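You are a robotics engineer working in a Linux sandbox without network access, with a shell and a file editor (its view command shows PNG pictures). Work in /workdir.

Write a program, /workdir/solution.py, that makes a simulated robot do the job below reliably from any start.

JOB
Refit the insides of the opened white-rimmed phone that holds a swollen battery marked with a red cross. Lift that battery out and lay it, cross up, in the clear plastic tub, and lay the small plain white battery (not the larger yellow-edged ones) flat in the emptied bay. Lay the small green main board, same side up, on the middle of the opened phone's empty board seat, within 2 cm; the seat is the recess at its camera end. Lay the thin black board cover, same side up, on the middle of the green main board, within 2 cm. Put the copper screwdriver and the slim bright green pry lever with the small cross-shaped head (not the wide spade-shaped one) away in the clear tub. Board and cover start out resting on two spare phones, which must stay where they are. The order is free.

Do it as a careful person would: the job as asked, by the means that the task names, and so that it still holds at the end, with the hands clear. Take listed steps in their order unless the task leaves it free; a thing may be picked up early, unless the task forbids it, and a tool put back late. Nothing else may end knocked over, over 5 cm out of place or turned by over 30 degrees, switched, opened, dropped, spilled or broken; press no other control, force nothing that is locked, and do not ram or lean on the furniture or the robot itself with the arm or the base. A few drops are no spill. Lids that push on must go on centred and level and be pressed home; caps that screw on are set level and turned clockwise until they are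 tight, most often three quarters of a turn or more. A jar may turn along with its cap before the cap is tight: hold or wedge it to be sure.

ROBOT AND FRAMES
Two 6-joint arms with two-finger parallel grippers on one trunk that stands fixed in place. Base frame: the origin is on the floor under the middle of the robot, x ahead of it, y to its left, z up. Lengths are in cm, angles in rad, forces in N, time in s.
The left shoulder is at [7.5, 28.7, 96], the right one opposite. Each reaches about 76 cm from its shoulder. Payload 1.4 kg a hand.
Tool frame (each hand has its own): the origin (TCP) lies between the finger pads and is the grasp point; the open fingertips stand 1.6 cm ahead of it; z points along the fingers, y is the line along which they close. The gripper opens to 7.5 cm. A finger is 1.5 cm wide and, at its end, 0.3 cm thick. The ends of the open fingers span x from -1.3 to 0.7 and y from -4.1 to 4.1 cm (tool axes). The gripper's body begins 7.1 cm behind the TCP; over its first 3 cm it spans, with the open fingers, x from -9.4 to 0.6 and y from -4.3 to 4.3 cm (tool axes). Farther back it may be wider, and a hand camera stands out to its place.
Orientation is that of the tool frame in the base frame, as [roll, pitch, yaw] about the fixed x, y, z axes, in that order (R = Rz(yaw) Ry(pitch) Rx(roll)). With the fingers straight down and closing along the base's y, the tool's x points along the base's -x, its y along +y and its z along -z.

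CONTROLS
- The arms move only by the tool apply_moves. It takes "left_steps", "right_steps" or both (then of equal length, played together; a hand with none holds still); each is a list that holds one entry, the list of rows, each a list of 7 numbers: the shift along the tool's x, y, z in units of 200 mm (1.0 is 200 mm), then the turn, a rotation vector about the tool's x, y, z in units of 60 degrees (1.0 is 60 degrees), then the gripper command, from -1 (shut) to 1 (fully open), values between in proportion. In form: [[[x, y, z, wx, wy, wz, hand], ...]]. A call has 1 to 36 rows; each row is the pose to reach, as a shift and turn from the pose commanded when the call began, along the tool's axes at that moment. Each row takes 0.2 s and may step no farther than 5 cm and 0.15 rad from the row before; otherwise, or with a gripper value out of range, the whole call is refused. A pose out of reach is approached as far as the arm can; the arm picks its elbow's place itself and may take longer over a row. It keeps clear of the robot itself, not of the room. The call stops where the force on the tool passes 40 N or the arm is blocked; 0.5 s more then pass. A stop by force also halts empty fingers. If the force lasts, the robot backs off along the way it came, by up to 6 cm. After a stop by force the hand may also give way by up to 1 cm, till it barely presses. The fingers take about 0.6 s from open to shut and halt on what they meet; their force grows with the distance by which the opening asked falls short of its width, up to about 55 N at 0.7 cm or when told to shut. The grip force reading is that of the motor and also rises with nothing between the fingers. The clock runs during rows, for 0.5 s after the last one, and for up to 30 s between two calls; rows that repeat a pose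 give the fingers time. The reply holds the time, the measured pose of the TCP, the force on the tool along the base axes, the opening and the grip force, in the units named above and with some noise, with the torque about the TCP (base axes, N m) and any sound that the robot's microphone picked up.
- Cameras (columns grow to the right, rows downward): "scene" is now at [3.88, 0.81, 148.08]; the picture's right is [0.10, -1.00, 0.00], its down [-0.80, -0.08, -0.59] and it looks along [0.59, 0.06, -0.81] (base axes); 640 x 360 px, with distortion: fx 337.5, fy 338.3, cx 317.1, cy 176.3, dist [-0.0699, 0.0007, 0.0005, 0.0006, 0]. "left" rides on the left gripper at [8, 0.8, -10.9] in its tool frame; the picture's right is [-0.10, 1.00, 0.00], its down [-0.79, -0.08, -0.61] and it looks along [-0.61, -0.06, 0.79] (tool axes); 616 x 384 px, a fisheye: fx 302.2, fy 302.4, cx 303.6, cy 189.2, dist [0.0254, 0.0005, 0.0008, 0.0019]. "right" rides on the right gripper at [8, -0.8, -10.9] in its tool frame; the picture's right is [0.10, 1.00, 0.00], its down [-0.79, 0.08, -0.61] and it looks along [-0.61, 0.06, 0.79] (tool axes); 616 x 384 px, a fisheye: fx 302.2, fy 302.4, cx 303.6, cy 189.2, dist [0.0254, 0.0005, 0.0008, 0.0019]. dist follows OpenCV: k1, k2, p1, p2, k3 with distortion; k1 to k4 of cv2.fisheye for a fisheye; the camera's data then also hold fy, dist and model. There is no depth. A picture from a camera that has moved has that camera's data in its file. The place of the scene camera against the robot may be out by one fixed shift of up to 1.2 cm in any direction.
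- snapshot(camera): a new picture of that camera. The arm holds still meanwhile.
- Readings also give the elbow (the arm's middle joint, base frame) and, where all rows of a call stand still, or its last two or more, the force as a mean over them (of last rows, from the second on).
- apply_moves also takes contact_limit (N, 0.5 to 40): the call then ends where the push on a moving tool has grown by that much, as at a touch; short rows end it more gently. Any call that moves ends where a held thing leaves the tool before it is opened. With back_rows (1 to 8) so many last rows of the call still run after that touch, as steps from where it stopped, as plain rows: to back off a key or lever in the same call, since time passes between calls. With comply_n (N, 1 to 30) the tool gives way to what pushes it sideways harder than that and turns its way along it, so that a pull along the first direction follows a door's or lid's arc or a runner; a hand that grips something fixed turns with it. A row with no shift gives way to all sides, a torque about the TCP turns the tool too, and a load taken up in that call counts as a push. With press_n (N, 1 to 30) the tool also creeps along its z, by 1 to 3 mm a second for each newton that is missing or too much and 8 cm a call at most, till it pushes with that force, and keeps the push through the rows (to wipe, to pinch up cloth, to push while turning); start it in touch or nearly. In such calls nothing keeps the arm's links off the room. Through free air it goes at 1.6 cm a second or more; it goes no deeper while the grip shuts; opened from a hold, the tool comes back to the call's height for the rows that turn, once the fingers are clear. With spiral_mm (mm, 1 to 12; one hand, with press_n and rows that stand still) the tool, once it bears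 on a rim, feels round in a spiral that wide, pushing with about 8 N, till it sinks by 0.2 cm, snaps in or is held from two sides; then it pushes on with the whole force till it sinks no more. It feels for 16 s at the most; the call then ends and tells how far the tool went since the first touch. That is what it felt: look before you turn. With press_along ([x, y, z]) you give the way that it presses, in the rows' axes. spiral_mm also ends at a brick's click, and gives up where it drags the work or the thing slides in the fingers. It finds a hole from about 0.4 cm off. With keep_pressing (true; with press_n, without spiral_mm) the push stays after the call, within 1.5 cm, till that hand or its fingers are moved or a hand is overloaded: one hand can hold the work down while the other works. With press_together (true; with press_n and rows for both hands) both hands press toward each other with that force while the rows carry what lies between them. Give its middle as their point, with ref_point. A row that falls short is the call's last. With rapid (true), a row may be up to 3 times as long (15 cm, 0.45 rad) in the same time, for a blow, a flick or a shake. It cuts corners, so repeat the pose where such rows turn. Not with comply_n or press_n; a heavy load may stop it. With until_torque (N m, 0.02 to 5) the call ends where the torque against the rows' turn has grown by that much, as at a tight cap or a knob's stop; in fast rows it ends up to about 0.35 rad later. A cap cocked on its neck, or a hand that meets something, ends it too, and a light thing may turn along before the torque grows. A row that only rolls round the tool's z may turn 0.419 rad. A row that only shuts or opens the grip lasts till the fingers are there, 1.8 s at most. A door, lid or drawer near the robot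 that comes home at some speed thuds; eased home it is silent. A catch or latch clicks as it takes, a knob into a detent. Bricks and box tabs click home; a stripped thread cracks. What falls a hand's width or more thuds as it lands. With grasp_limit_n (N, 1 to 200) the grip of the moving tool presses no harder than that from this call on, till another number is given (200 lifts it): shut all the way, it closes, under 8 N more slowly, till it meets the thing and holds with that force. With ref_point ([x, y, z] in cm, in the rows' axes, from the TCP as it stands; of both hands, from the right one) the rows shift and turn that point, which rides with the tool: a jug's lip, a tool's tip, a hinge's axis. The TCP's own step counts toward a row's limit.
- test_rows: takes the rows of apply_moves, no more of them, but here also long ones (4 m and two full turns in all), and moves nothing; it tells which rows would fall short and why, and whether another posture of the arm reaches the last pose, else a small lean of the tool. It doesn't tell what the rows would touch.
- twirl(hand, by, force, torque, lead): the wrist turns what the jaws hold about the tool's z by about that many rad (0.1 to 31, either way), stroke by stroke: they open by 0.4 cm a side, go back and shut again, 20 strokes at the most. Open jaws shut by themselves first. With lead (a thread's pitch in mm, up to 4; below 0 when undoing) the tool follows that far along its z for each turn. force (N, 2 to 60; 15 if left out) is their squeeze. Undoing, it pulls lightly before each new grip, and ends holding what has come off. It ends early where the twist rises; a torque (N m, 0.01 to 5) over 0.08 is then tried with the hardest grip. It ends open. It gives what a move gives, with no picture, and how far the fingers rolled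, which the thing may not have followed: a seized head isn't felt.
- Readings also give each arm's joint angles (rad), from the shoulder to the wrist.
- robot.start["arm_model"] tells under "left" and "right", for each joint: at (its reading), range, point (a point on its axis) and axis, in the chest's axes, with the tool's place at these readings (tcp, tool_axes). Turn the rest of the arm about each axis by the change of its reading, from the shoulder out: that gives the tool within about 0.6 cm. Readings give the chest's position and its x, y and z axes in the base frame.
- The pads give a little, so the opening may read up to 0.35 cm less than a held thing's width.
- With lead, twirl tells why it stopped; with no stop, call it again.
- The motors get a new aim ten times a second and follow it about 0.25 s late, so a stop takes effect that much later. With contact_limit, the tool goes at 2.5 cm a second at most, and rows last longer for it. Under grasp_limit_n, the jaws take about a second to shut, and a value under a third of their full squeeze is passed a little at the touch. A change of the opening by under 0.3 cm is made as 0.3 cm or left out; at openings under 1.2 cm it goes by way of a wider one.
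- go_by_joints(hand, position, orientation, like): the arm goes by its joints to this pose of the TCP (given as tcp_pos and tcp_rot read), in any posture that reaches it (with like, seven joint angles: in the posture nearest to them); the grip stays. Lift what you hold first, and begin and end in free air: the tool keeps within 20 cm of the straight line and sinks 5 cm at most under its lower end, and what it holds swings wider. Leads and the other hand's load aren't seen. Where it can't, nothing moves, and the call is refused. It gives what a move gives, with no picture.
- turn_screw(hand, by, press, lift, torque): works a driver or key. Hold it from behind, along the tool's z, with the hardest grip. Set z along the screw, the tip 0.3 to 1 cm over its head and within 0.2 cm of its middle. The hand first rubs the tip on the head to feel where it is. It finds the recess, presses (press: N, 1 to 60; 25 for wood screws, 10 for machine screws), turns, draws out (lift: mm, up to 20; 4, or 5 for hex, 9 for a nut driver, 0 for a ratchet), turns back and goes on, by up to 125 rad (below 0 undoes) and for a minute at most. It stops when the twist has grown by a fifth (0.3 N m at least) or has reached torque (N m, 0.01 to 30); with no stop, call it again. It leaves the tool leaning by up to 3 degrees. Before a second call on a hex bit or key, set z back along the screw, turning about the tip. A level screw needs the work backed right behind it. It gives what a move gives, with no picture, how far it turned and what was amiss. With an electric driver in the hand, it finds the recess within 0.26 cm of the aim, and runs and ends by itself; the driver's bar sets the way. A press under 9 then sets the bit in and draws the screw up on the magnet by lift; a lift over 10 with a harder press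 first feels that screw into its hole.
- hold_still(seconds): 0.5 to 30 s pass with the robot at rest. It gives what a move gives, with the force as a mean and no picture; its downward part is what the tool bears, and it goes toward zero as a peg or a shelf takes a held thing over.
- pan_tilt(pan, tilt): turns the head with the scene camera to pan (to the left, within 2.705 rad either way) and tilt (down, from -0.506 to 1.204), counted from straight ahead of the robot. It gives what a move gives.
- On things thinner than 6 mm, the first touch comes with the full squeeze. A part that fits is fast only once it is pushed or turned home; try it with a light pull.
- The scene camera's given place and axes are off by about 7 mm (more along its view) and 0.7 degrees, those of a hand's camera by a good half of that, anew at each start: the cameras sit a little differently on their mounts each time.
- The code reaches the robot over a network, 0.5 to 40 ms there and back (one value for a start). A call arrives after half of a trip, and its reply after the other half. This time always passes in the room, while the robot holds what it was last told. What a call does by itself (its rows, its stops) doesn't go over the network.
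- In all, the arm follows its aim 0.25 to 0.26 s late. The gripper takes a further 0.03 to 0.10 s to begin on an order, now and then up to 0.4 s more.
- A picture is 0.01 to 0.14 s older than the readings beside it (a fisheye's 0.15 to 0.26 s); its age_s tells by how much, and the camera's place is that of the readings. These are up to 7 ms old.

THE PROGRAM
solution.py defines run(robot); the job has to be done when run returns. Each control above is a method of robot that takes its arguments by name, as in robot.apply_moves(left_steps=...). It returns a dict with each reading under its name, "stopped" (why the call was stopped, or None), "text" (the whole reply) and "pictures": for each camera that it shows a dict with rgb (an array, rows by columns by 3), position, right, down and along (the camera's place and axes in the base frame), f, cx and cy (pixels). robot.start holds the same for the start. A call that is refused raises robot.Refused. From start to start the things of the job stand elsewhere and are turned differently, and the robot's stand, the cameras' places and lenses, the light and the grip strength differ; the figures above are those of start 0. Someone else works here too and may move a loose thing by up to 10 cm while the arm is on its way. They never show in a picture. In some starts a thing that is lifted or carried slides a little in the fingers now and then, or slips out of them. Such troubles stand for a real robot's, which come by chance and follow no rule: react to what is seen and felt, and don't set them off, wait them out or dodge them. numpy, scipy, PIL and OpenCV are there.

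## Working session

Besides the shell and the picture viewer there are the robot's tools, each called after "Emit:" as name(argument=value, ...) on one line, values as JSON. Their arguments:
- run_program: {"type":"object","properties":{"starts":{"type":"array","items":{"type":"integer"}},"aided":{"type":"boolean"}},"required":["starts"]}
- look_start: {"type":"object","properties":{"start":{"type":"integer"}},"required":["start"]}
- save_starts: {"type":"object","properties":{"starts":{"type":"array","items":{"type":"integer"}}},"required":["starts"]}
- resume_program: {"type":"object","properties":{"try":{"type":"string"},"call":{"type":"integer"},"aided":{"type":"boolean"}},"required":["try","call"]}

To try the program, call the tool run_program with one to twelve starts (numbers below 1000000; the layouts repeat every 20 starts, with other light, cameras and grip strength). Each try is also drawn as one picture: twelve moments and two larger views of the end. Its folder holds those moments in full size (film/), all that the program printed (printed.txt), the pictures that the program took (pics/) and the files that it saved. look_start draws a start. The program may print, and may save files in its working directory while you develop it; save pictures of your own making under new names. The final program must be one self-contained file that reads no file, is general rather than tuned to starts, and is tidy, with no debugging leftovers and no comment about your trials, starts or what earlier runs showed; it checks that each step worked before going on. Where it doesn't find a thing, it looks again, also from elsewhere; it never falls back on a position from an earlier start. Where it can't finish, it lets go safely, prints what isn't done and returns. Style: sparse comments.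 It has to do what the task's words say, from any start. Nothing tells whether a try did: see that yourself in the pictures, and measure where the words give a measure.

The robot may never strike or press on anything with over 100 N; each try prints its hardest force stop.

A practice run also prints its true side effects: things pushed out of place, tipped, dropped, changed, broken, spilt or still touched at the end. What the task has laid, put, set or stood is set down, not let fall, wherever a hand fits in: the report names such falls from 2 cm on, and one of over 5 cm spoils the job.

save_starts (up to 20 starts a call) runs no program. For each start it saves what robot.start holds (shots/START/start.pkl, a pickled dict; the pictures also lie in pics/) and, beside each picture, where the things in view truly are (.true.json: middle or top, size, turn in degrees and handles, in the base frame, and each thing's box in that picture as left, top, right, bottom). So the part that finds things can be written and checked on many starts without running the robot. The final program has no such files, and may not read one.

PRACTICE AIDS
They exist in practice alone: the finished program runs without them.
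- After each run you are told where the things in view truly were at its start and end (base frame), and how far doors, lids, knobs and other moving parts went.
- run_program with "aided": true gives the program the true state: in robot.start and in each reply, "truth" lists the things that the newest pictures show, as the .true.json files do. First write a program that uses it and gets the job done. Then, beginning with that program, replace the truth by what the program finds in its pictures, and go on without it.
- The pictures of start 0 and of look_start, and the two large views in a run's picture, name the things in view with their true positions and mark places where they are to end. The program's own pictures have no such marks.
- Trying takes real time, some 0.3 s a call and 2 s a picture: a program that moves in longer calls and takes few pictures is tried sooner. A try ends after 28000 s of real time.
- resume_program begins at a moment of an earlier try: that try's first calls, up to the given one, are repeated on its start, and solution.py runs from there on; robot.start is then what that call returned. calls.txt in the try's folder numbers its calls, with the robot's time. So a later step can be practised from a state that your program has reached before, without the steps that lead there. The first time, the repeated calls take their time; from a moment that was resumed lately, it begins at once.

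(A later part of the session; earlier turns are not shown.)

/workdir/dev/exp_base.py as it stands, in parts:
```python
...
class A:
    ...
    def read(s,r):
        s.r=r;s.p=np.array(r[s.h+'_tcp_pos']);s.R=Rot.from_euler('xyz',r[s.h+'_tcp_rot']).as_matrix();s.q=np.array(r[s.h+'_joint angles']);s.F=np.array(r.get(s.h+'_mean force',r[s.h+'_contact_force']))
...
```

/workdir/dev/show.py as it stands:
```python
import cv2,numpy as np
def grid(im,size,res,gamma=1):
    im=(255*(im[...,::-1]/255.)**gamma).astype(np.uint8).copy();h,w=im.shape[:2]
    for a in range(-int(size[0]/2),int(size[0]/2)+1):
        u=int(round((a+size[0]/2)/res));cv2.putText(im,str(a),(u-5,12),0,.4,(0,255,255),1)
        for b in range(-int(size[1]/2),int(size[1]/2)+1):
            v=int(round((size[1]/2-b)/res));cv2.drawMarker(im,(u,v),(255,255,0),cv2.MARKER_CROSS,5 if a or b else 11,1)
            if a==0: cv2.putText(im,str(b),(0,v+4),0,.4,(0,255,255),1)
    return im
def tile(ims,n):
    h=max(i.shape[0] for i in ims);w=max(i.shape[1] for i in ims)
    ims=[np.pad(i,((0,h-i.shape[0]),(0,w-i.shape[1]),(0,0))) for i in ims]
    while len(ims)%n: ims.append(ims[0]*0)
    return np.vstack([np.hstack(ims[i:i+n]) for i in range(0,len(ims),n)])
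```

View /workdir/pics/m.png

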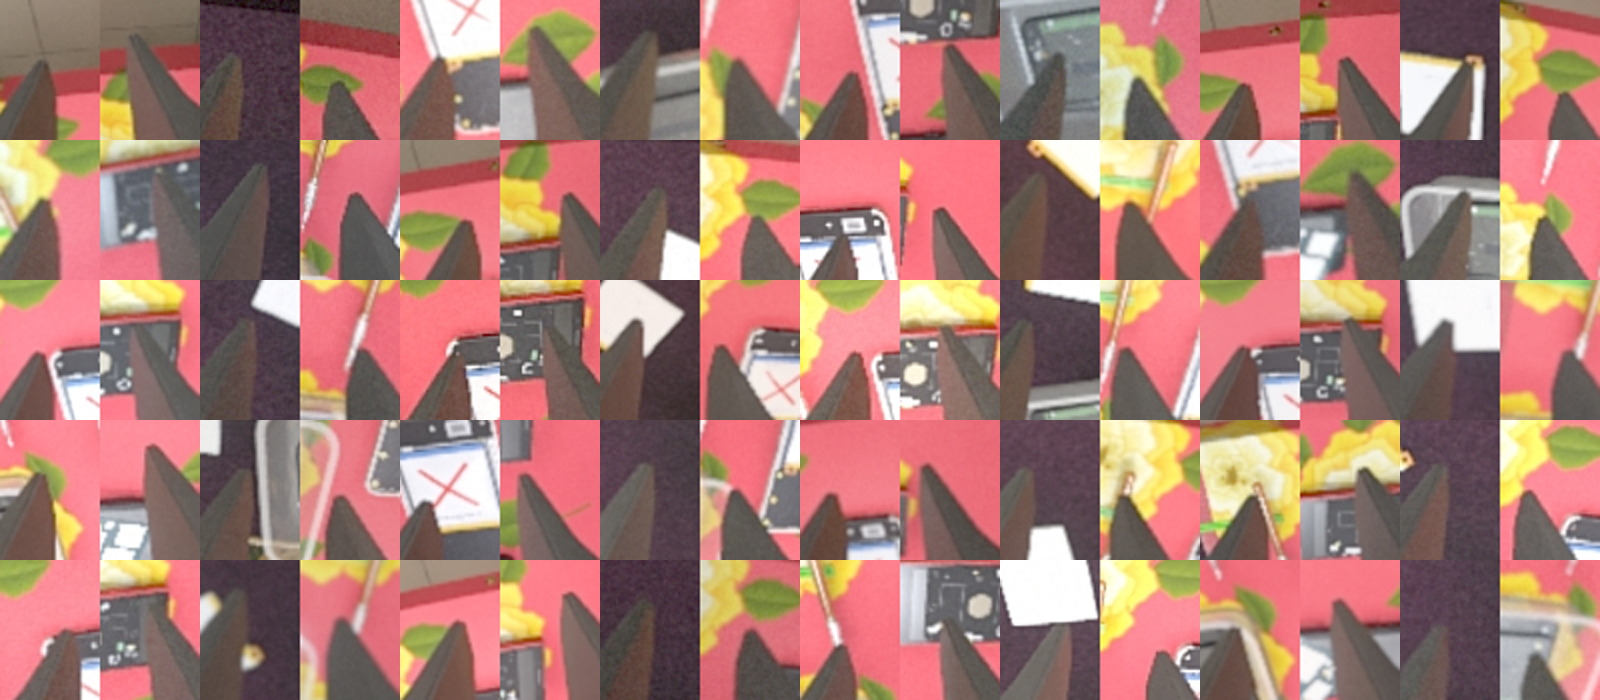

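View /workdir/pics/m2.png

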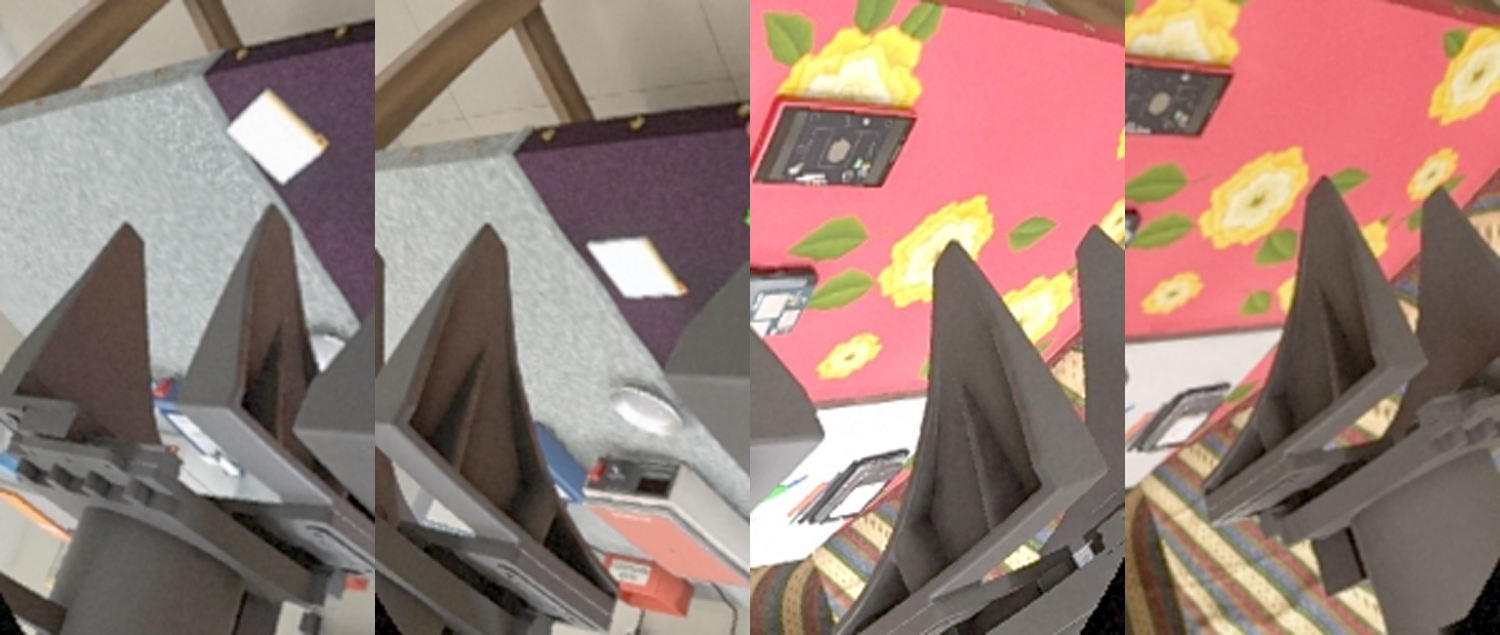

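```bash
cd /workdir && mkdir -p dev/src && cat > dev/src/10_geometry.py <<'E'
"""Refit an opened phone: swap its battery, lay in board and cover, stow two tools.

Lengths are in cm, angles in rad, forces in N.
"""
import numpy as np
import cv2
from scipy.spatial.transform import Rotation

TABLE = 76.0
UP = np.array([0.0, 0.0, 1.0])
SIDE = {"left": 1, "right": -1}
FULL_GAP = 7.5
# Midway between the two fingertip corners that face the hand camera (tool frame).
TIP = np.array([0.6, 0.0, 1.6])


class Failed(Exception):
    """A step did not work."""


# ---------------------------------------------------------------- geometry

def rotation(vector):
    return cv2.Rodrigues(np.asarray(vector, float))[0]


def rotvec(matrix):
    return Rotation.from_matrix(matrix).as_rotvec()


def wrap(angle, period=2 * np.pi):
    return (angle + period / 2) % period - period / 2


def norm(vectors):
    return np.linalg.norm(vectors, axis=-1)


class Frame:
    """A rigid pose."""

    def __init__(self, p=(0, 0, 0), R=None):
        self.p = np.array(p, float)
        self.R = np.eye(3) if R is None else R

    def __matmul__(self, other):
        return Frame(self(other.p), self.R @ other.R)

    def __call__(self, points):
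        return np.asarray(points, float) @ self.R.T + self.p

    def inverse(self):
        return Frame(-self.p @ self.R, self.R.T)

    def shifted(self, shift):
        return Frame(self.p + shift, self.R)

    def nudged(self, step):
        return Frame(self.p + step[:3], rotation(step[3:]) @ self.R)

    def step_to(self, other):
        return np.r_[other.p - self.p, rotvec(other.R @ self.R.T)]

    @property
    def yaw(self):
        return np.arctan2(self.R[1, 0] - self.R[0, 1], self.R[0, 0] + self.R[1, 1])

    @property
    def tilt(self):
        return np.arccos(np.clip(self.R[2, 2], -1, 1))


def lying(x, y, z, yaw=0.0):
    return Frame((x, y, z), rotation(UP * yaw))


def pointing(p, yaw, lean):
    """The hand with its fingers down, leaning away from its camera."""
    return Frame(p, rotation(UP * yaw) @ rotation((0, -lean, 0)) @ np.diag([-1.0, 1.0, -1.0]))


E
cat > dev/src/20_view.py <<'E'
# ---------------------------------------------------------------- pictures

def blur(image, sigma):
    return cv2.GaussianBlur(image, (0, 0), sigma)


def sample(image, pixels, how=cv2.INTER_LINEAR):
    if pixels.ndim == 2:
        return sample(image, pixels[None], how)[0]
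    return cv2.remap(image, pixels.astype(np.float32), None, how, borderMode=cv2.BORDER_REPLICATE)


class View:
    """A picture with its lens, the pose of its camera and the pixels that nothing hides."""

    def __init__(self, picture):
        self.rgb = np.asarray(picture["rgb"], np.float32)
        u, _, v = np.linalg.svd(np.column_stack([picture[k] for k in ("right", "down", "along")]))
        self.given = self.pose = Frame(picture["position"], u @ v)
        self.focal = np.array([picture["f"], picture.get("fy", picture["f"])])
        self.centre = np.array([picture["cx"], picture["cy"]])
        self.dist = np.asarray(picture.get("dist", np.zeros(5)), float)
        self.fisheye = picture.get("model") == "fisheye"
        rows, cols = self.rgb.shape[:2]
        self.clear = np.zeros((rows, cols), np.uint8)
        self.clear[3:-3, 3:-3] = 1
        if self.fisheye:
            v, u = np.mgrid[:rows, :cols]
            self.clear[np.hypot(u - cols / 2, v - rows / 2) > 0.545 * cols] = 0

    def project(self, points, pose=None):
        pose = pose or self.pose
        x, y, z = np.moveaxis((points - pose.p) @ pose.R, -1, 0)
        z, k = np.maximum(z, 1e-3), self.dist
        if self.fisheye:
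            r = np.hypot(x, y) + 1e-9
            t = np.arctan2(r, z)
            s = t * t
            gain = t * (1 + s * (k[0] + s * (k[1] + s * (k[2] + s * k[3])))) / r
            x, y = x * gain, y * gain
        else:
            x, y = x / z, y / z
            s = np.minimum(x * x + y * y, 3.0)
            gain = 1 + s * (k[0] + s * (k[1] + s * k[4]))
            x, y = (x * gain + 2 * k[2] * x * y + k[3] * (s + 2 * x * x),
                    y * gain + 2 * k[3] * x * y + k[2] * (s + 2 * y * y))
        return np.stack([x, y], -1) * self.focal + self.centre

    def shows(self, pixels):
        return sample(self.clear, pixels, cv2.INTER_NEAREST) > 0

    def outline(self, points, pose=None):
        pixels = np.clip(self.project(points, pose), -2000, 2000)
        return cv2.convexHull(np.round(pixels).astype(np.int32))

    def without(self, solids, margin, pose=None):
        """The same view with what lies behind these convex solids counted as hidden."""
        view = object.__new__(View)
        view.__dict__.update(self.__dict__, clear=self.clear.copy())
        for points in solids:
            outline = self.outline(points, pose)
            cv2.fillConvexPoly(view.clear, outline, 0)
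            cv2.polylines(view.clear, [outline], True, 0, 2 * margin + 1)
        return view


def plane_grid(low, high, cell, z):
    x, y = np.meshgrid(np.arange(low[0], high[0], cell), np.arange(low[1], high[1], cell), indexing="ij")
    return np.stack([x, y, np.full_like(x, z)], -1)


def ground_shift(points, camera, slope):
    """How a small camera motion moves what it sees on the table, measured along slope."""
    ray = points - camera.p
    pull = np.c_[slope, -(slope * ray[:, :2]).sum(1) / ray[:, 2]]
    return np.c_[pull, np.cross(ray, pull)]


class Cloth:
    """Finds the true pose of a hand camera by matching the table's pattern with the scene picture."""

    def __init__(self, view, middle):
        self.view = view
        self.low, self.high = middle[:2] + (-12.5, -50), middle[:2] + (21, 52)

    @staticmethod
    def colours(view, pose, grid, cell):
        pixels = view.project(grid, pose)
        spread = 0.35 * cell * view.focal[0] / (pose.p[2] - TABLE) / 1.6
        return sample(blur(view.rgb, max(spread, 0.3)), pixels), view.shows(pixels)

    @staticmethod
    def pattern(rgb, mask, soft):
        """Band-passed hue, which shadows hardly change."""
        weight = mask.astype(np.float32)[..., None]

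        def smooth(image, sigma):
            return blur(image * weight, sigma) / (blur(weight, sigma)[..., None] + 1e-4)

        r, g, b = cv2.split(smooth(rgb, soft))
        total = r + g + b + 40
        hue = cv2.merge([(r - g) / total, (g - b) / total, 30 / total])
        return hue - smooth(hue, 4.0)

    def window(self, pose, cell):
        reach = min(2.3 * (pose.p[2] - TABLE) + 6, 45)
        low, high = np.maximum(self.low, pose.p[:2] - reach), np.minimum(self.high, pose.p[:2] + reach)
        grid = plane_grid(low, np.maximum(high, low + 10), cell, TABLE)
        return grid, norm(grid[..., :2] - pose.p[:2]) < reach

    def rough_shift(self, view, pose, reach):
        cell = 0.4
        grid, near = self.window(pose, cell)
        patterns = []
        for source, camera in ((view, pose), (self.view, self.view.pose)):
            rgb, mask = self.colours(source, camera, grid, cell)
            patterns.append(np.tanh(self.pattern(rgb, mask & near, 1.2) * 10) * (mask & near)[..., None])
        n = int(reach / cell)
        score = cv2.matchTemplate(np.pad(patterns[1], ((n, n), (n, n), (0, 0))), patterns[0], cv2.TM_CCORR)
        return pose.shifted(np.r_[(np.array(np.unravel_index(score.argmax(), score.shape)) - n) * cell, 0])

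    def equations(self, view, pose, cell):
        """Normal equations in the steps of the hand and scene cameras, and how alike the two pictures are."""
        grid, near = self.window(pose, cell)
        seen, mask = self.colours(view, pose, grid, cell)
        known, known_mask = self.colours(self.view, self.view.pose, grid, cell)
        mask &= known_mask & near
        seen, known = self.pattern(seen, mask, np.hypot(1.1, 0.17 / cell)), self.pattern(known, mask, 1.1)
        inner = cv2.erode(mask.astype(np.uint8), np.ones((3, 3))) > 0
        power = [blur((a * b).sum(-1) * inner, 4.0) + 1e-6 for a, b in ((seen, seen), (known, known), (seen, known))]
        alike = power[2] / np.sqrt(power[0] * power[1])
        seen = seen * np.clip(np.sqrt(power[1] / power[0]), 0.6, 1.6)[..., None]
        slope = np.stack(np.gradient((seen + known) / (2 * cell), axis=(0, 1)), -1)
        i, j, c = np.nonzero(inner[..., None] & (norm(slope) * cell > 0.012))
        if len(i) < 30:
            return np.zeros((12, 12)), np.zeros(12), 0.0
        error, slope, points = (seen - known)[i, j, c], slope[i, j, c], grid[i, j]
        noise = max(1.5 * np.median(abs(error)), 0.008)
        footprint = norm(points - pose.p) ** 2 / (pose.p[2] - TABLE) / view.focal[0]
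        weight = np.clip(alike[i, j], 0.1, 1) ** 2 / (1 + (error / (2.5 * noise)) ** 2)
        weight /= 25 * noise ** 2 * (1 + (footprint / 0.3) ** 2)
        J = np.c_[ground_shift(points, pose, slope), -ground_shift(points, self.view.pose, slope)]
        return (J.T * weight) @ J, (J.T * weight) @ error, float(np.median(alike[i, j]))

    def locate(self, view, solids, guess, doubt):
        """Sets the view's pose and what is known of it, starting from a guess with covariance doubt."""
        prior = np.linalg.inv(doubt)
        view.pose, view.certainty, view.alike = guess, np.zeros((6, 6)), 0.0
        for reach in (0, 6.0):
            pose = self.rough_shift(view, guess, reach) if reach else guess
            for cell, rounds in ((0.6, 6), (0.33, 5), (0.18, 4)):
                bare = view.without(solids, 3, pose)
                for _ in range(rounds):
                    H, b, alike = self.equations(bare, pose, cell)
                    step = np.linalg.solve(H[:6, :6] + prior, b[:6] + prior @ pose.step_to(guess))
                    pose = pose.nudged(step)
                    if norm(step[:3]) < 0.08 * cell:
                        break
            if alike > max(view.alike, 0.85):
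                view.pose, view.certainty, view.alike = pose, H[:6, :6], alike
            if view.alike > 0.95:
                break
        view.doubt = np.linalg.inv(view.certainty + prior)

    def level(self, views, solids):
        """Corrects the tilt of the scene camera so that all pictures agree on a flat table."""
        middle = Frame(np.r_[(self.low + self.high) / 2, TABLE])
        for _ in range(3):
            scene = self.view.pose
            swing = np.array([np.r_[np.cross(axis, scene.p - middle.p), axis] for axis in np.eye(3)[:2]]).T
            A, parts = np.eye(2) / 0.01 ** 2, []
            rhs = A @ scene.step_to(self.view.given)[3:5]
            for view in views:
                H, b, _ = self.equations(view.without(solids, 3), view.pose, 0.18)
                own, link = np.linalg.inv(H[:6, :6] + np.diag([1, 1, 1, 400, 400, 400])), H[:6, 6:] @ swing
                A += swing.T @ H[6:, 6:] @ swing - link.T @ own @ link
                rhs += swing.T @ b[6:] - link.T @ own @ b[:6]
                parts.append((own @ b[:6], own @ link))
            tilt = np.linalg.solve(A, rhs)
            self.view.pose = scene.nudged(swing @ tilt)
            for view, (free, tied) in zip(views, parts):
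                view.pose = view.pose.nudged(free - tied @ tilt)


E
cat > dev/lib.py <<'E'
import os
os.environ['OMP_NUM_THREADS']=os.environ['OPENBLAS_NUM_THREADS']='1'
import glob,pickle,sys,time,json
for _f in sorted(glob.glob('/workdir/dev/src/*.py')): exec(compile(open(_f).read(),_f,'exec'))
np.set_printoptions(precision=2,suppress=True,linewidth=200)
from show import grid as gridded, tile
def ortho(v,pose,size,res,z=0,g=1):
    a=np.arange(-size[0]/2,size[0]/2+1e-6,res);b=np.arange(-size[1]/2,size[1]/2+1e-6,res);A,B=np.meshgrid(a,-b)
    return gridded(np.clip(sample(v.rgb,v.project(pose(np.stack([A,B,A*0+z],-1))),cv2.INTER_CUBIC),0,255),size,res,g)
def layout(s):
    T={}
    for f in glob.glob(f'/workdir/shots/{s%20}/pics/*.true.json'):
        for t in json.load(open(f))['things']:
            if 'centre' in t and 'yaw' in t:T[t['name']]=t
    c=T['opened phone']['centre']
    T['small phone']=dict(centre=[c[0]+9,c[1]+13,76.5],size=[5.9,11.6,1],yaw=0,foot_top_z=[76,77])
    return T
def true_solids(T):
    out=[]
    for n,t in T.items():
        s=t['size'][:2] if n!='screwdriver' else [1,13]
        out.append(lying(*t['centre'][:2],0,np.radians(t['yaw']))([(a*(s[0]/2+.7),b*(s[1]/2+.7),z) for a in(-1,1) for b in(-1,1) for z in(76,t['foot_top_z'][1])]))
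    return out
E
cat > /tmp/a.py <<'E'
import sys;sys.path.insert(0,'dev')
from lib import *
s=int(sys.argv[1]);L=pickle.load(open(f'runs/005_start{s}/log.pkl','rb'));T=layout(s);S=true_solids(T)
def mount(h):
    k=SIDE[h];return Frame((8,.79*k,-10.9),Rotation.from_matrix([[-.0974*k,-.7868,-.6095],[.9952,-.077*k,-.0597*k],[0,-.6124,.7906]]).as_matrix())
def fingers(g):
    o=[np.array([(.6,k*g/2,1.6),(.6,k*(g/2+.4),1.6),(-.9,k*g/2,1.6),(.6,k*(g/2+2.7),-5),(.6,k*(g/2+3),-7.2),(.6,k*g/2,-7.2),(-8,k*g/2,-6)]) for k in(-1,1)]
    return o+[np.array([(x,y,z) for x in(.6,-8) for y in(-6,0,6) for z in(-6.1,-11)])]
sc=View(L[0]['pictures']['scene']);C=Cloth(sc.without(S,1),np.array(T['opened phone']['centre']))
V=[];H=[];D=np.diag([1,1,1,.06,.06,.06])**2
for r in L[1:]:
    h=list(r['pictures'])[0];v=View(r['pictures'][h]);V.append(v.without(fingers(7.5),12,mount(h)));H.append(h)
key=[V[i] for i in(0,1,16,17)]
for v in key:C.locate(v,S,v.given,D)
C.level(key,S);print('scene',np.degrees(sc.given.step_to(C.view.pose)[3:]))
last={}
for i,(v,h) in enumerate(zip(V,H)):
    t=time.time();C.locate(v,S,v.given@last.get(h,Frame()),D/4 if h in last else D);last[h]=v.given.inverse()@v.pose
    m=mount(h).inverse();d=(v.given@m).step_to(v.pose@m)
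    print(i+1,L[i+1]['tag'][:5],'%.2f'%v.alike,d[:3],np.degrees(d[3:]).round(1),'±%.2f'%np.degrees(np.sqrt(v.doubt[3,3]+v.doubt[4,4])),'%.1fs'%(time.time()-t))
C.level(V[::2],S);print('scene',np.degrees(sc.given.step_to(C.view.pose)[3:]))
for v in V:C.locate(v,S,v.pose,D/4)
sc.pose=C.view.pose
pickle.dump([sc]+V,open(f'runs/005_start{s}/v.pkl','wb'))
E
for s in 1 0 6; do python3 /tmp/a.py $s | sed 's/  */ /g' > /tmp/ba$s.txt & done; wait; paste /tmp/ba1.txt /tmp/ba0.txt /tmp/ba6.txt
```

```text
scene [-0.41 -0.08 -0. ]	scene [ 0.02 -0.17 0. ]	scene [-0.31 -0.09 -0. ]
1 over 0.98 [ 1.53 -0.65 0.95] [-0.3 0.8 -4.2] ±0.06 0.3s	1 over 0.98 [-0.35 -0.11 -0.44] [-1.9 -1.8 1.7] ±0.06 0.2s	1 over 0.98 [0.49 0.81 0.6 ] [-0.6 -0.6 -0.5] ±0.06 0.3s
2 old 0.98 [ 1.84 -0.64 0.67] [-0.7 1. -4.3] ±0.07 0.2s	2 old 0.98 [-0.2 -0.11 -0.48] [-2. -1.8 1.6] ±0.08 0.2s	2 old 0.98 [0.58 0.85 0.67] [-0.5 -0.4 -0.4] ±0.06 0.3s
3 old 0.98 [ 1.87 -0.71 0.6 ] [-0.7 1.2 -4.2] ±0.11 0.2s	3 old 0.98 [-0.42 0.06 -0.46] [-2. -2. 1.6] ±0.08 0.3s	3 old 0.98 [0.66 0.97 0.54] [-0.3 -0.7 -0.1] ±0.10 0.2s
4 step 0.98 [ 1.72 -0.52 0.6 ] [-0.6 1.1 -4. ] ±0.11 0.3s	4 step 0.98 [-0.4 0.07 -0.45] [-1.9 -2. 1.8] ±0.10 0.1s	4 step 0.98 [0.65 1.03 0.43] [-0.4 -0.7 -0.1] ±0.09 0.2s
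5 step 0.98 [ 1.89 -0.75 0.42] [-0.6 1.3 -4.1] ±0.13 0.3s	5 step 0.98 [-0.36 -0.07 -0.59] [-2. -2.1 1.6] ±0.08 0.2s	5 step 0.98 [0.6 0.85 0.34] [-0.5 -0.6 -0.3] ±0.10 0.2s
6 step 0.98 [ 1.91 -0.71 0.59] [-0.6 1.1 -4.2] ±0.11 0.3s	6 step 0.98 [-0.25 -0.2 -0.47] [-1.9 -2. 1.5] ±0.09 0.2s	6 step 0.98 [0.67 0.76 0.42] [-0.4 -0.6 -0.4] ±0.09 0.2s
7 step 0.98 [ 1.72 -0.6 0.45] [-0.6 1.2 -3.9] ±0.13 0.3s	7 step 0.98 [-0.46 0.05 -0.56] [-2. -2.1 1.7] ±0.09 0.1s	7 step 0.98 [0.5 0.99 0.35] [-0.5 -0.6 -0.2] ±0.09 0.3s
8 step 0.98 [ 1.76 -0.58 0.45] [-0.6 1.2 -4. ] ±0.12 0.3s	8 step 0.98 [-0.43 0.05 -0.54] [-2. -2. 1.7] ±0.07 0.2s	8 step 0.98 [0.52 0.95 0.32] [-0.5 -0.6 -0.2] ±0.10 0.2s
9 step 0.98 [ 1.77 -0.62 0.53] [-0.7 1.1 -4. ] ±0.13 0.4s	9 step 0.98 [-0.43 0.06 -0.53] [-2. -2.1 1.7] ±0.07 0.2s	9 step 0.98 [0.59 0.99 0.52] [-0.4 -0.8 -0.3] ±0.10 0.3s
10 drive 0.98 [ 1.49 -0.54 0.79] [-0.5 0.8 -4. ] ±0.09 0.1s	10 drive 0.98 [-0.37 -0.07 -0.6 ] [-1.8 -1.7 2.3] ±0.07 0.2s	10 drive 0.98 [0.69 0.9 0.44] [-0.7 -0.8 -0.3] ±0.08 0.2s
11 drive 0.97 [ 1.53 -0.56 0.93] [-0.3 0.7 -4. ] ±0.10 0.1s	11 drive 0.98 [-0.41 -0.01 -0.57] [-1.8 -1.7 2.3] ±0.08 0.2s	11 drive 0.97 [0.68 0.91 0.54] [-0.7 -0.8 -0.3] ±0.09 0.2s
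12 pry 0.98 [ 1.28 -1.32 0.8 ] [-0.3 0.5 -4.3] ±0.20 0.5s	12 pry 0.97 [-0.38 -0.52 -0.28] [-0.7 -1.1 2.3] ±0.31 0.3s	12 pry 0.97 [0.34 0.39 0.62] [-0.8 -0.8 -0.5] ±0.24 0.4s
13 pry 0.98 [ 1.31 -1.38 0.97] [ 0.1 0.8 -4. ] ±0.21 0.2s	13 pry 0.97 [-0.41 -0.48 -0.19] [-1. -1.3 2.3] ±0.31 0.1s	13 pry 0.97 [0.39 0.3 0.73] [-0.9 -0.7 -0.5] ±0.21 0.3s
14 new 0.99 [ 0.17 -1.22 1.83] [-0.1 -1.1 -5.4] ±0.59 0.4s	14 new 0.96 [-0.21 0.07 -0.42] [-1.7 -0.8 2.5] ±0.24 0.3s	14 new 0.96 [0.96 0.11 0.42] [ 1.1 -1.3 0.5] ±0.97 0.5s
15 new 0.97 [ 0.19 -1.33 1.82] [-0.4 -0.4 -5.7] ±0.64 0.2s	15 new 0.94 [-0.25 0.05 -0.47] [-1.5 -0.5 2.7] ±0.70 0.3s	15 new 0.95 [1.09 0.18 0.45] [ 1. -1.5 0.6] ±1.02 0.4s
16 tub 0.97 [ 1.47 -0.87 0.99] [ 0.3 0.4 -4.5] ±0.17 0.2s	16 tub 0.96 [-0.38 0.03 -0.29] [-2.3 -1.1 1.2] ±0.21 0.2s	16 tub 0.97 [0.38 0.71 0.71] [-0.3 0. -0.8] ±0.17 0.3s
17 over 0.98 [2.22 0.2 0.86] [ 1.8 -0.1 -2.6] ±0.06 0.3s	17 over 0.98 [-0.61 -0.16 0.15] [0.8 1. 1.3] ±0.06 0.2s	17 over 0.97 [ 0.08 0.74 -0.35] [1. 0.1 3.9] ±0.06 0.1s
18 board 0.96 [ 2.24 -0.22 0.59] [ 1.7 -0.3 -2.7] ±0.16 0.1s	18 board 0.98 [-0.92 -0.24 -0.05] [0.9 0.8 1.1] ±0.07 0.2s	18 board 0.97 [ 0.19 0.23 -0.12] [-0.3 0.2 3.6] ±0.08 0.3s
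19 board 0.96 [ 2.26 -0.19 0.65] [ 1.6 -0.3 -2.7] ±0.20 0.2s	19 board 0.98 [-0.94 -0.43 0.02] [0.6 0.8 0.8] ±0.14 0.2s	19 board 0.97 [ 0.12 0.24 -0.57] [-0.1 0.5 3.7] ±0.09 0.3s
20 cover 0.98 [2.03 0.14 0.72] [ 1.9 0.1 -2.9] ±0.06 0.1s	20 cover 0.98 [-0.51 -0.45 0.18] [0.9 0.6 0.7] ±0.09 0.1s	20 cover 0.98 [ 0.19 0.67 -0.39] [1.4 0. 3.7] ±0.13 0.3s
21 cover 0.98 [2.02 0.15 0.72] [ 2. 0. -2.9] ±0.06 0.1s	21 cover 0.98 [-0.48 -0.43 0.18] [1. 0.7 0.7] ±0.09 0.1s	21 cover 0.98 [ 0.16 0.65 -0.29] [1.3 0. 3.8] ±0.13 0.1s
22 touch 0.96 [2.14 0.08 0.73] [ 1.4 0.5 -2.8] ±0.13 0.1s	22 touch 0.97 [-0.71 -0.67 0.17] [0.5 0.9 1.1] ±0.13 0.2s	22 touch 0.96 [ 0.1 0.37 -0.29] [1.2 0.2 3.7] ±0.13 0.2s
23 touch 0.96 [2.13 0.08 0.74] [ 1.4 0.7 -2.8] ±0.16 0.2s	23 touch 0.97 [-0.75 -0.69 0.21] [0.6 1.1 1. ] ±0.15 0.1s	23 touch 0.96 [ 0.07 0.42 -0.29] [1.2 0.4 3.7] ±0.14 0.2s
24 down 0.96 [2.12 0.08 0.76] [ 1.4 0.8 -2.7] ±0.19 0.2s	24 down 0.97 [-0.83 -0.67 0.28] [0.4 1.2 0.8] ±0.17 0.2s	24 down 0.96 [ 0.04 0.52 -0.25] [1.2 0.5 3.8] ±0.21 0.2s
25 down 0.96 [2.09 0.07 0.77] [ 1.4 0.9 -2.8] ±0.20 0.2s	25 down 0.97 [-0.87 -0.64 0.34] [0.3 1.1 0.7] ±0.21 0.1s	25 down 0.96 [ 0.01 0.51 -0.22] [1.1 0.5 3.6] ±0.21 0.2s
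26 down 0.96 [2.08 0.08 0.79] [ 1.4 1. -2.8] ±0.21 0.2s	26 down 0.97 [-0.86 -0.57 0.37] [0.3 1.1 0.7] ±0.20 0.2s	26 down 0.96 [-0.07 0.54 -0.17] [1. 0.5 3.3] ±0.25 0.2s
27 down 0.96 [2.04 0.09 0.82] [ 1.3 0.9 -2.9] ±0.20 0.2s	27 down 0.97 [-0.85 -0.6 0.39] [0.2 1.1 0.7] ±0.20 0.1s	27 down 0.96 [-0.09 0.55 -0.16] [0.9 0.4 3.3] ±0.24 0.2s
28 down 0.96 [2.03 0.11 0.85] [ 1.3 0.9 -2.8] ±0.20 0.2s	28 down 0.97 [-0.85 -0.53 0.44] [0.2 1.1 0.7] ±0.21 0.1s	28 down 0.96 [-0.1 0.56 -0.13] [0.9 0.5 3.3] ±0.25 0.1s
29 up 0.96 [2.15 0.14 0.67] [ 1.3 0.9 -2.7] ±0.19 0.2s	29 up 0.97 [-0.7 -0.53 0.22] [0.5 1.1 1.2] ±0.16 0.2s	29 up 0.96 [ 0.04 0.51 -0.3 ] [1.2 0.5 3.6] ±0.24 0.2s
30 conta 0.96 [2.17 0.09 0.71] [ 1.3 0.8 -2.8] ±0.19 0.2s	30 conta 0.97 [-0.82 -0.59 0.12] [0.5 1.2 1.1] ±0.16 0.2s	30 conta 0.96 [ 0.06 0.53 -0.25] [1.2 0.5 3.7] ±0.23 0.2s
scene [-0.47 -0.16 -0. ]	scene [ 0.01 -0.14 0. ]	scene [-0.21 -0. 0. ]
```

```bash
cd /workdir && cat > /tmp/b.py <<'E'
import sys;sys.path.insert(0,'dev')
from lib import *
off={1:(1.75,-.4),0:(-.6,0),6:(.3,.7)}
ims=[];im2=[]
for s in(1,6):
    V=pickle.load(open(f'runs/005_start{s}/v.pkl','rb'));T=layout(s)
    def o(i,n,z,size,res=.018,g=1,dy=0):
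        t=T[n];return ortho(V[i],lying(t['centre'][0]+off[s][0],t['centre'][1]+off[s][1],z,np.radians(t['yaw']+dy)),size,res,0,g)
    ims+=[o(19,'main board',77.2,(8,8),g=.7),o(18,'main board',77.2,(8,8),g=.7),o(15,'spare battery',76.4,(8,8),dy=90),o(21,'board cover',77.15,(8,8),g=.6,dy=90)]
    im2+=[o(11,'screwdriver',76.5,(16,4),dy=90),o(13,'pry lever',76.3,(16,4),dy=90),o(12,'screwdriver',76.5,(16,4),dy=90),o(10,'pry lever',76.3,(16,4),dy=90)]
cv2.imwrite('pics/m.png',tile(ims,4));cv2.imwrite('pics/m2.png',tile(im2,2))
E
python3 /tmp/b.py
```

```text
(no output)
```

View /workdir/pics/m.png

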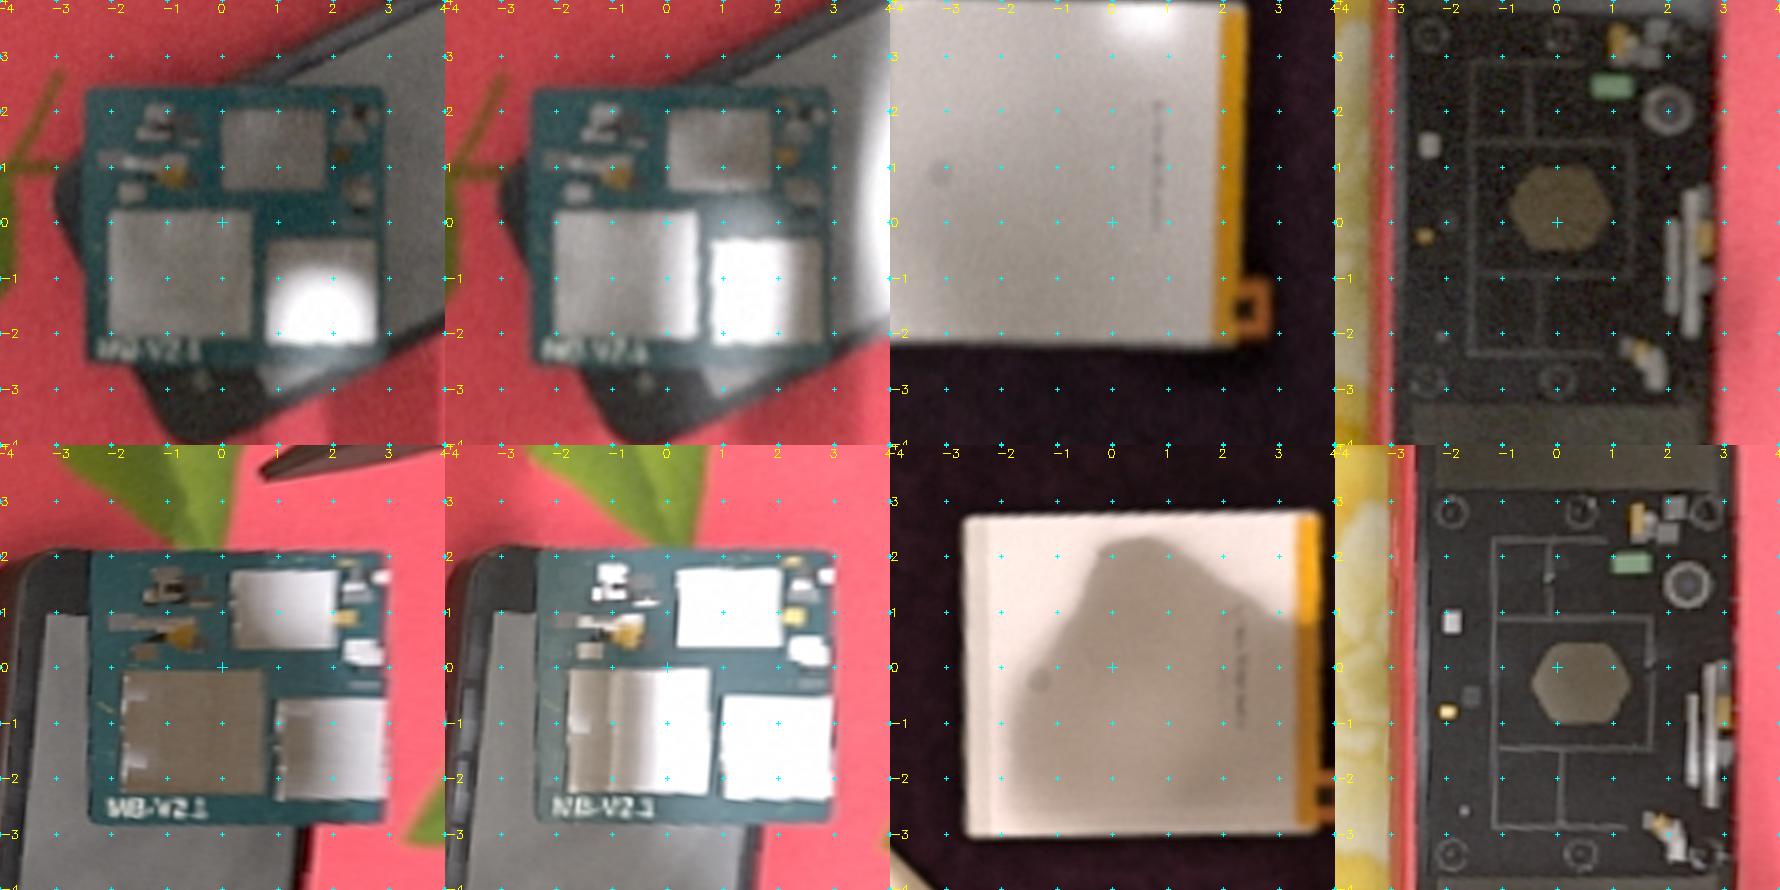

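View /workdir/pics/m2.png

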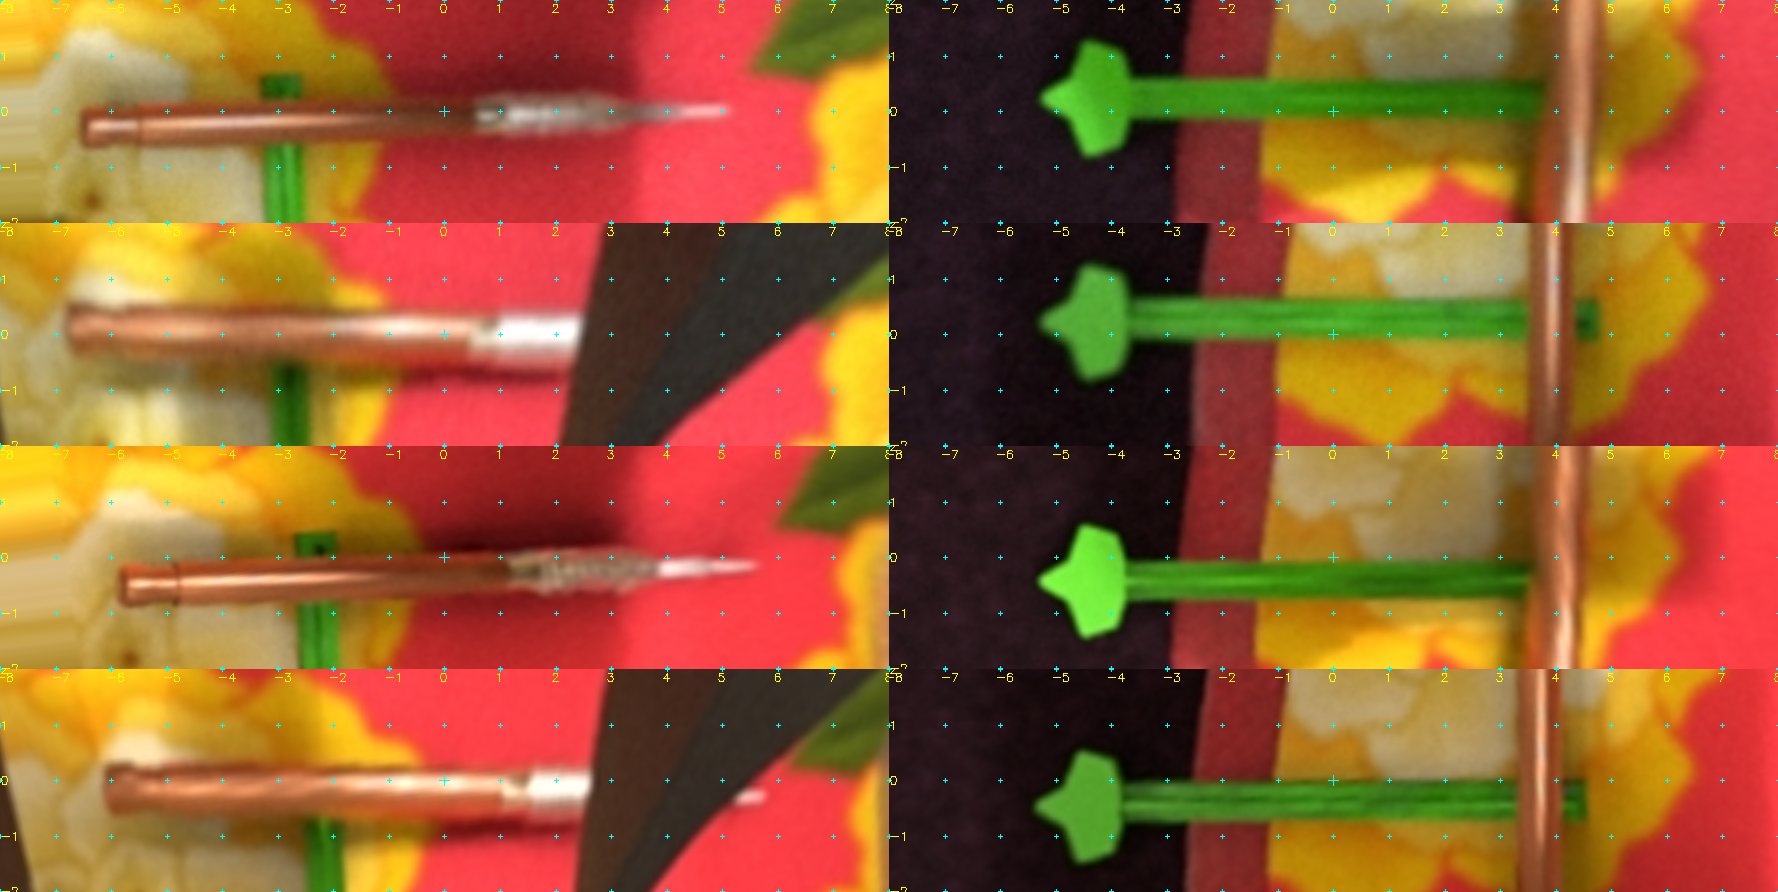

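```bash
cd /workdir && cat > /tmp/b.py <<'E'
import sys;sys.path.insert(0,'dev')
from lib import *
off={1:(1.75,-.4),0:(-.6,0),6:(.3,.7)}
rows=[]
for s in(1,0,6):
    V=pickle.load(open(f'runs/005_start{s}/v.pkl','rb'));T=layout(s)
    def o(i,n,z,size,res=.018,g=1,dy=0,d=(0,0)):
        t=T[n];return ortho(V[i],lying(t['centre'][0]+off[s][0]+d[0],t['centre'][1]+off[s][1]+d[1],z,np.radians(t['yaw']+dy)),size,res,0,g)
    import show
    c=T['opened phone']['centre'];g=plane_grid((c[0]-13,c[1]-36),(c[0]+15,c[1]+21),.07,76.5)
    a=np.clip(sample(V[0].rgb,V[0].project(g),cv2.INTER_CUBIC),0,255)[::-1,::-1,::-1].astype(np.uint8)[:400]
    rows.append(np.hstack([a,o(16,'parts tub',80,(20,16),.04)[:400],o(19,'main board',77.2,(12,12),.03)[:400]]))
cv2.imwrite('pics/m.png',tile(rows,1))
E
python3 /tmp/b.py
```

```text
(no output)
```

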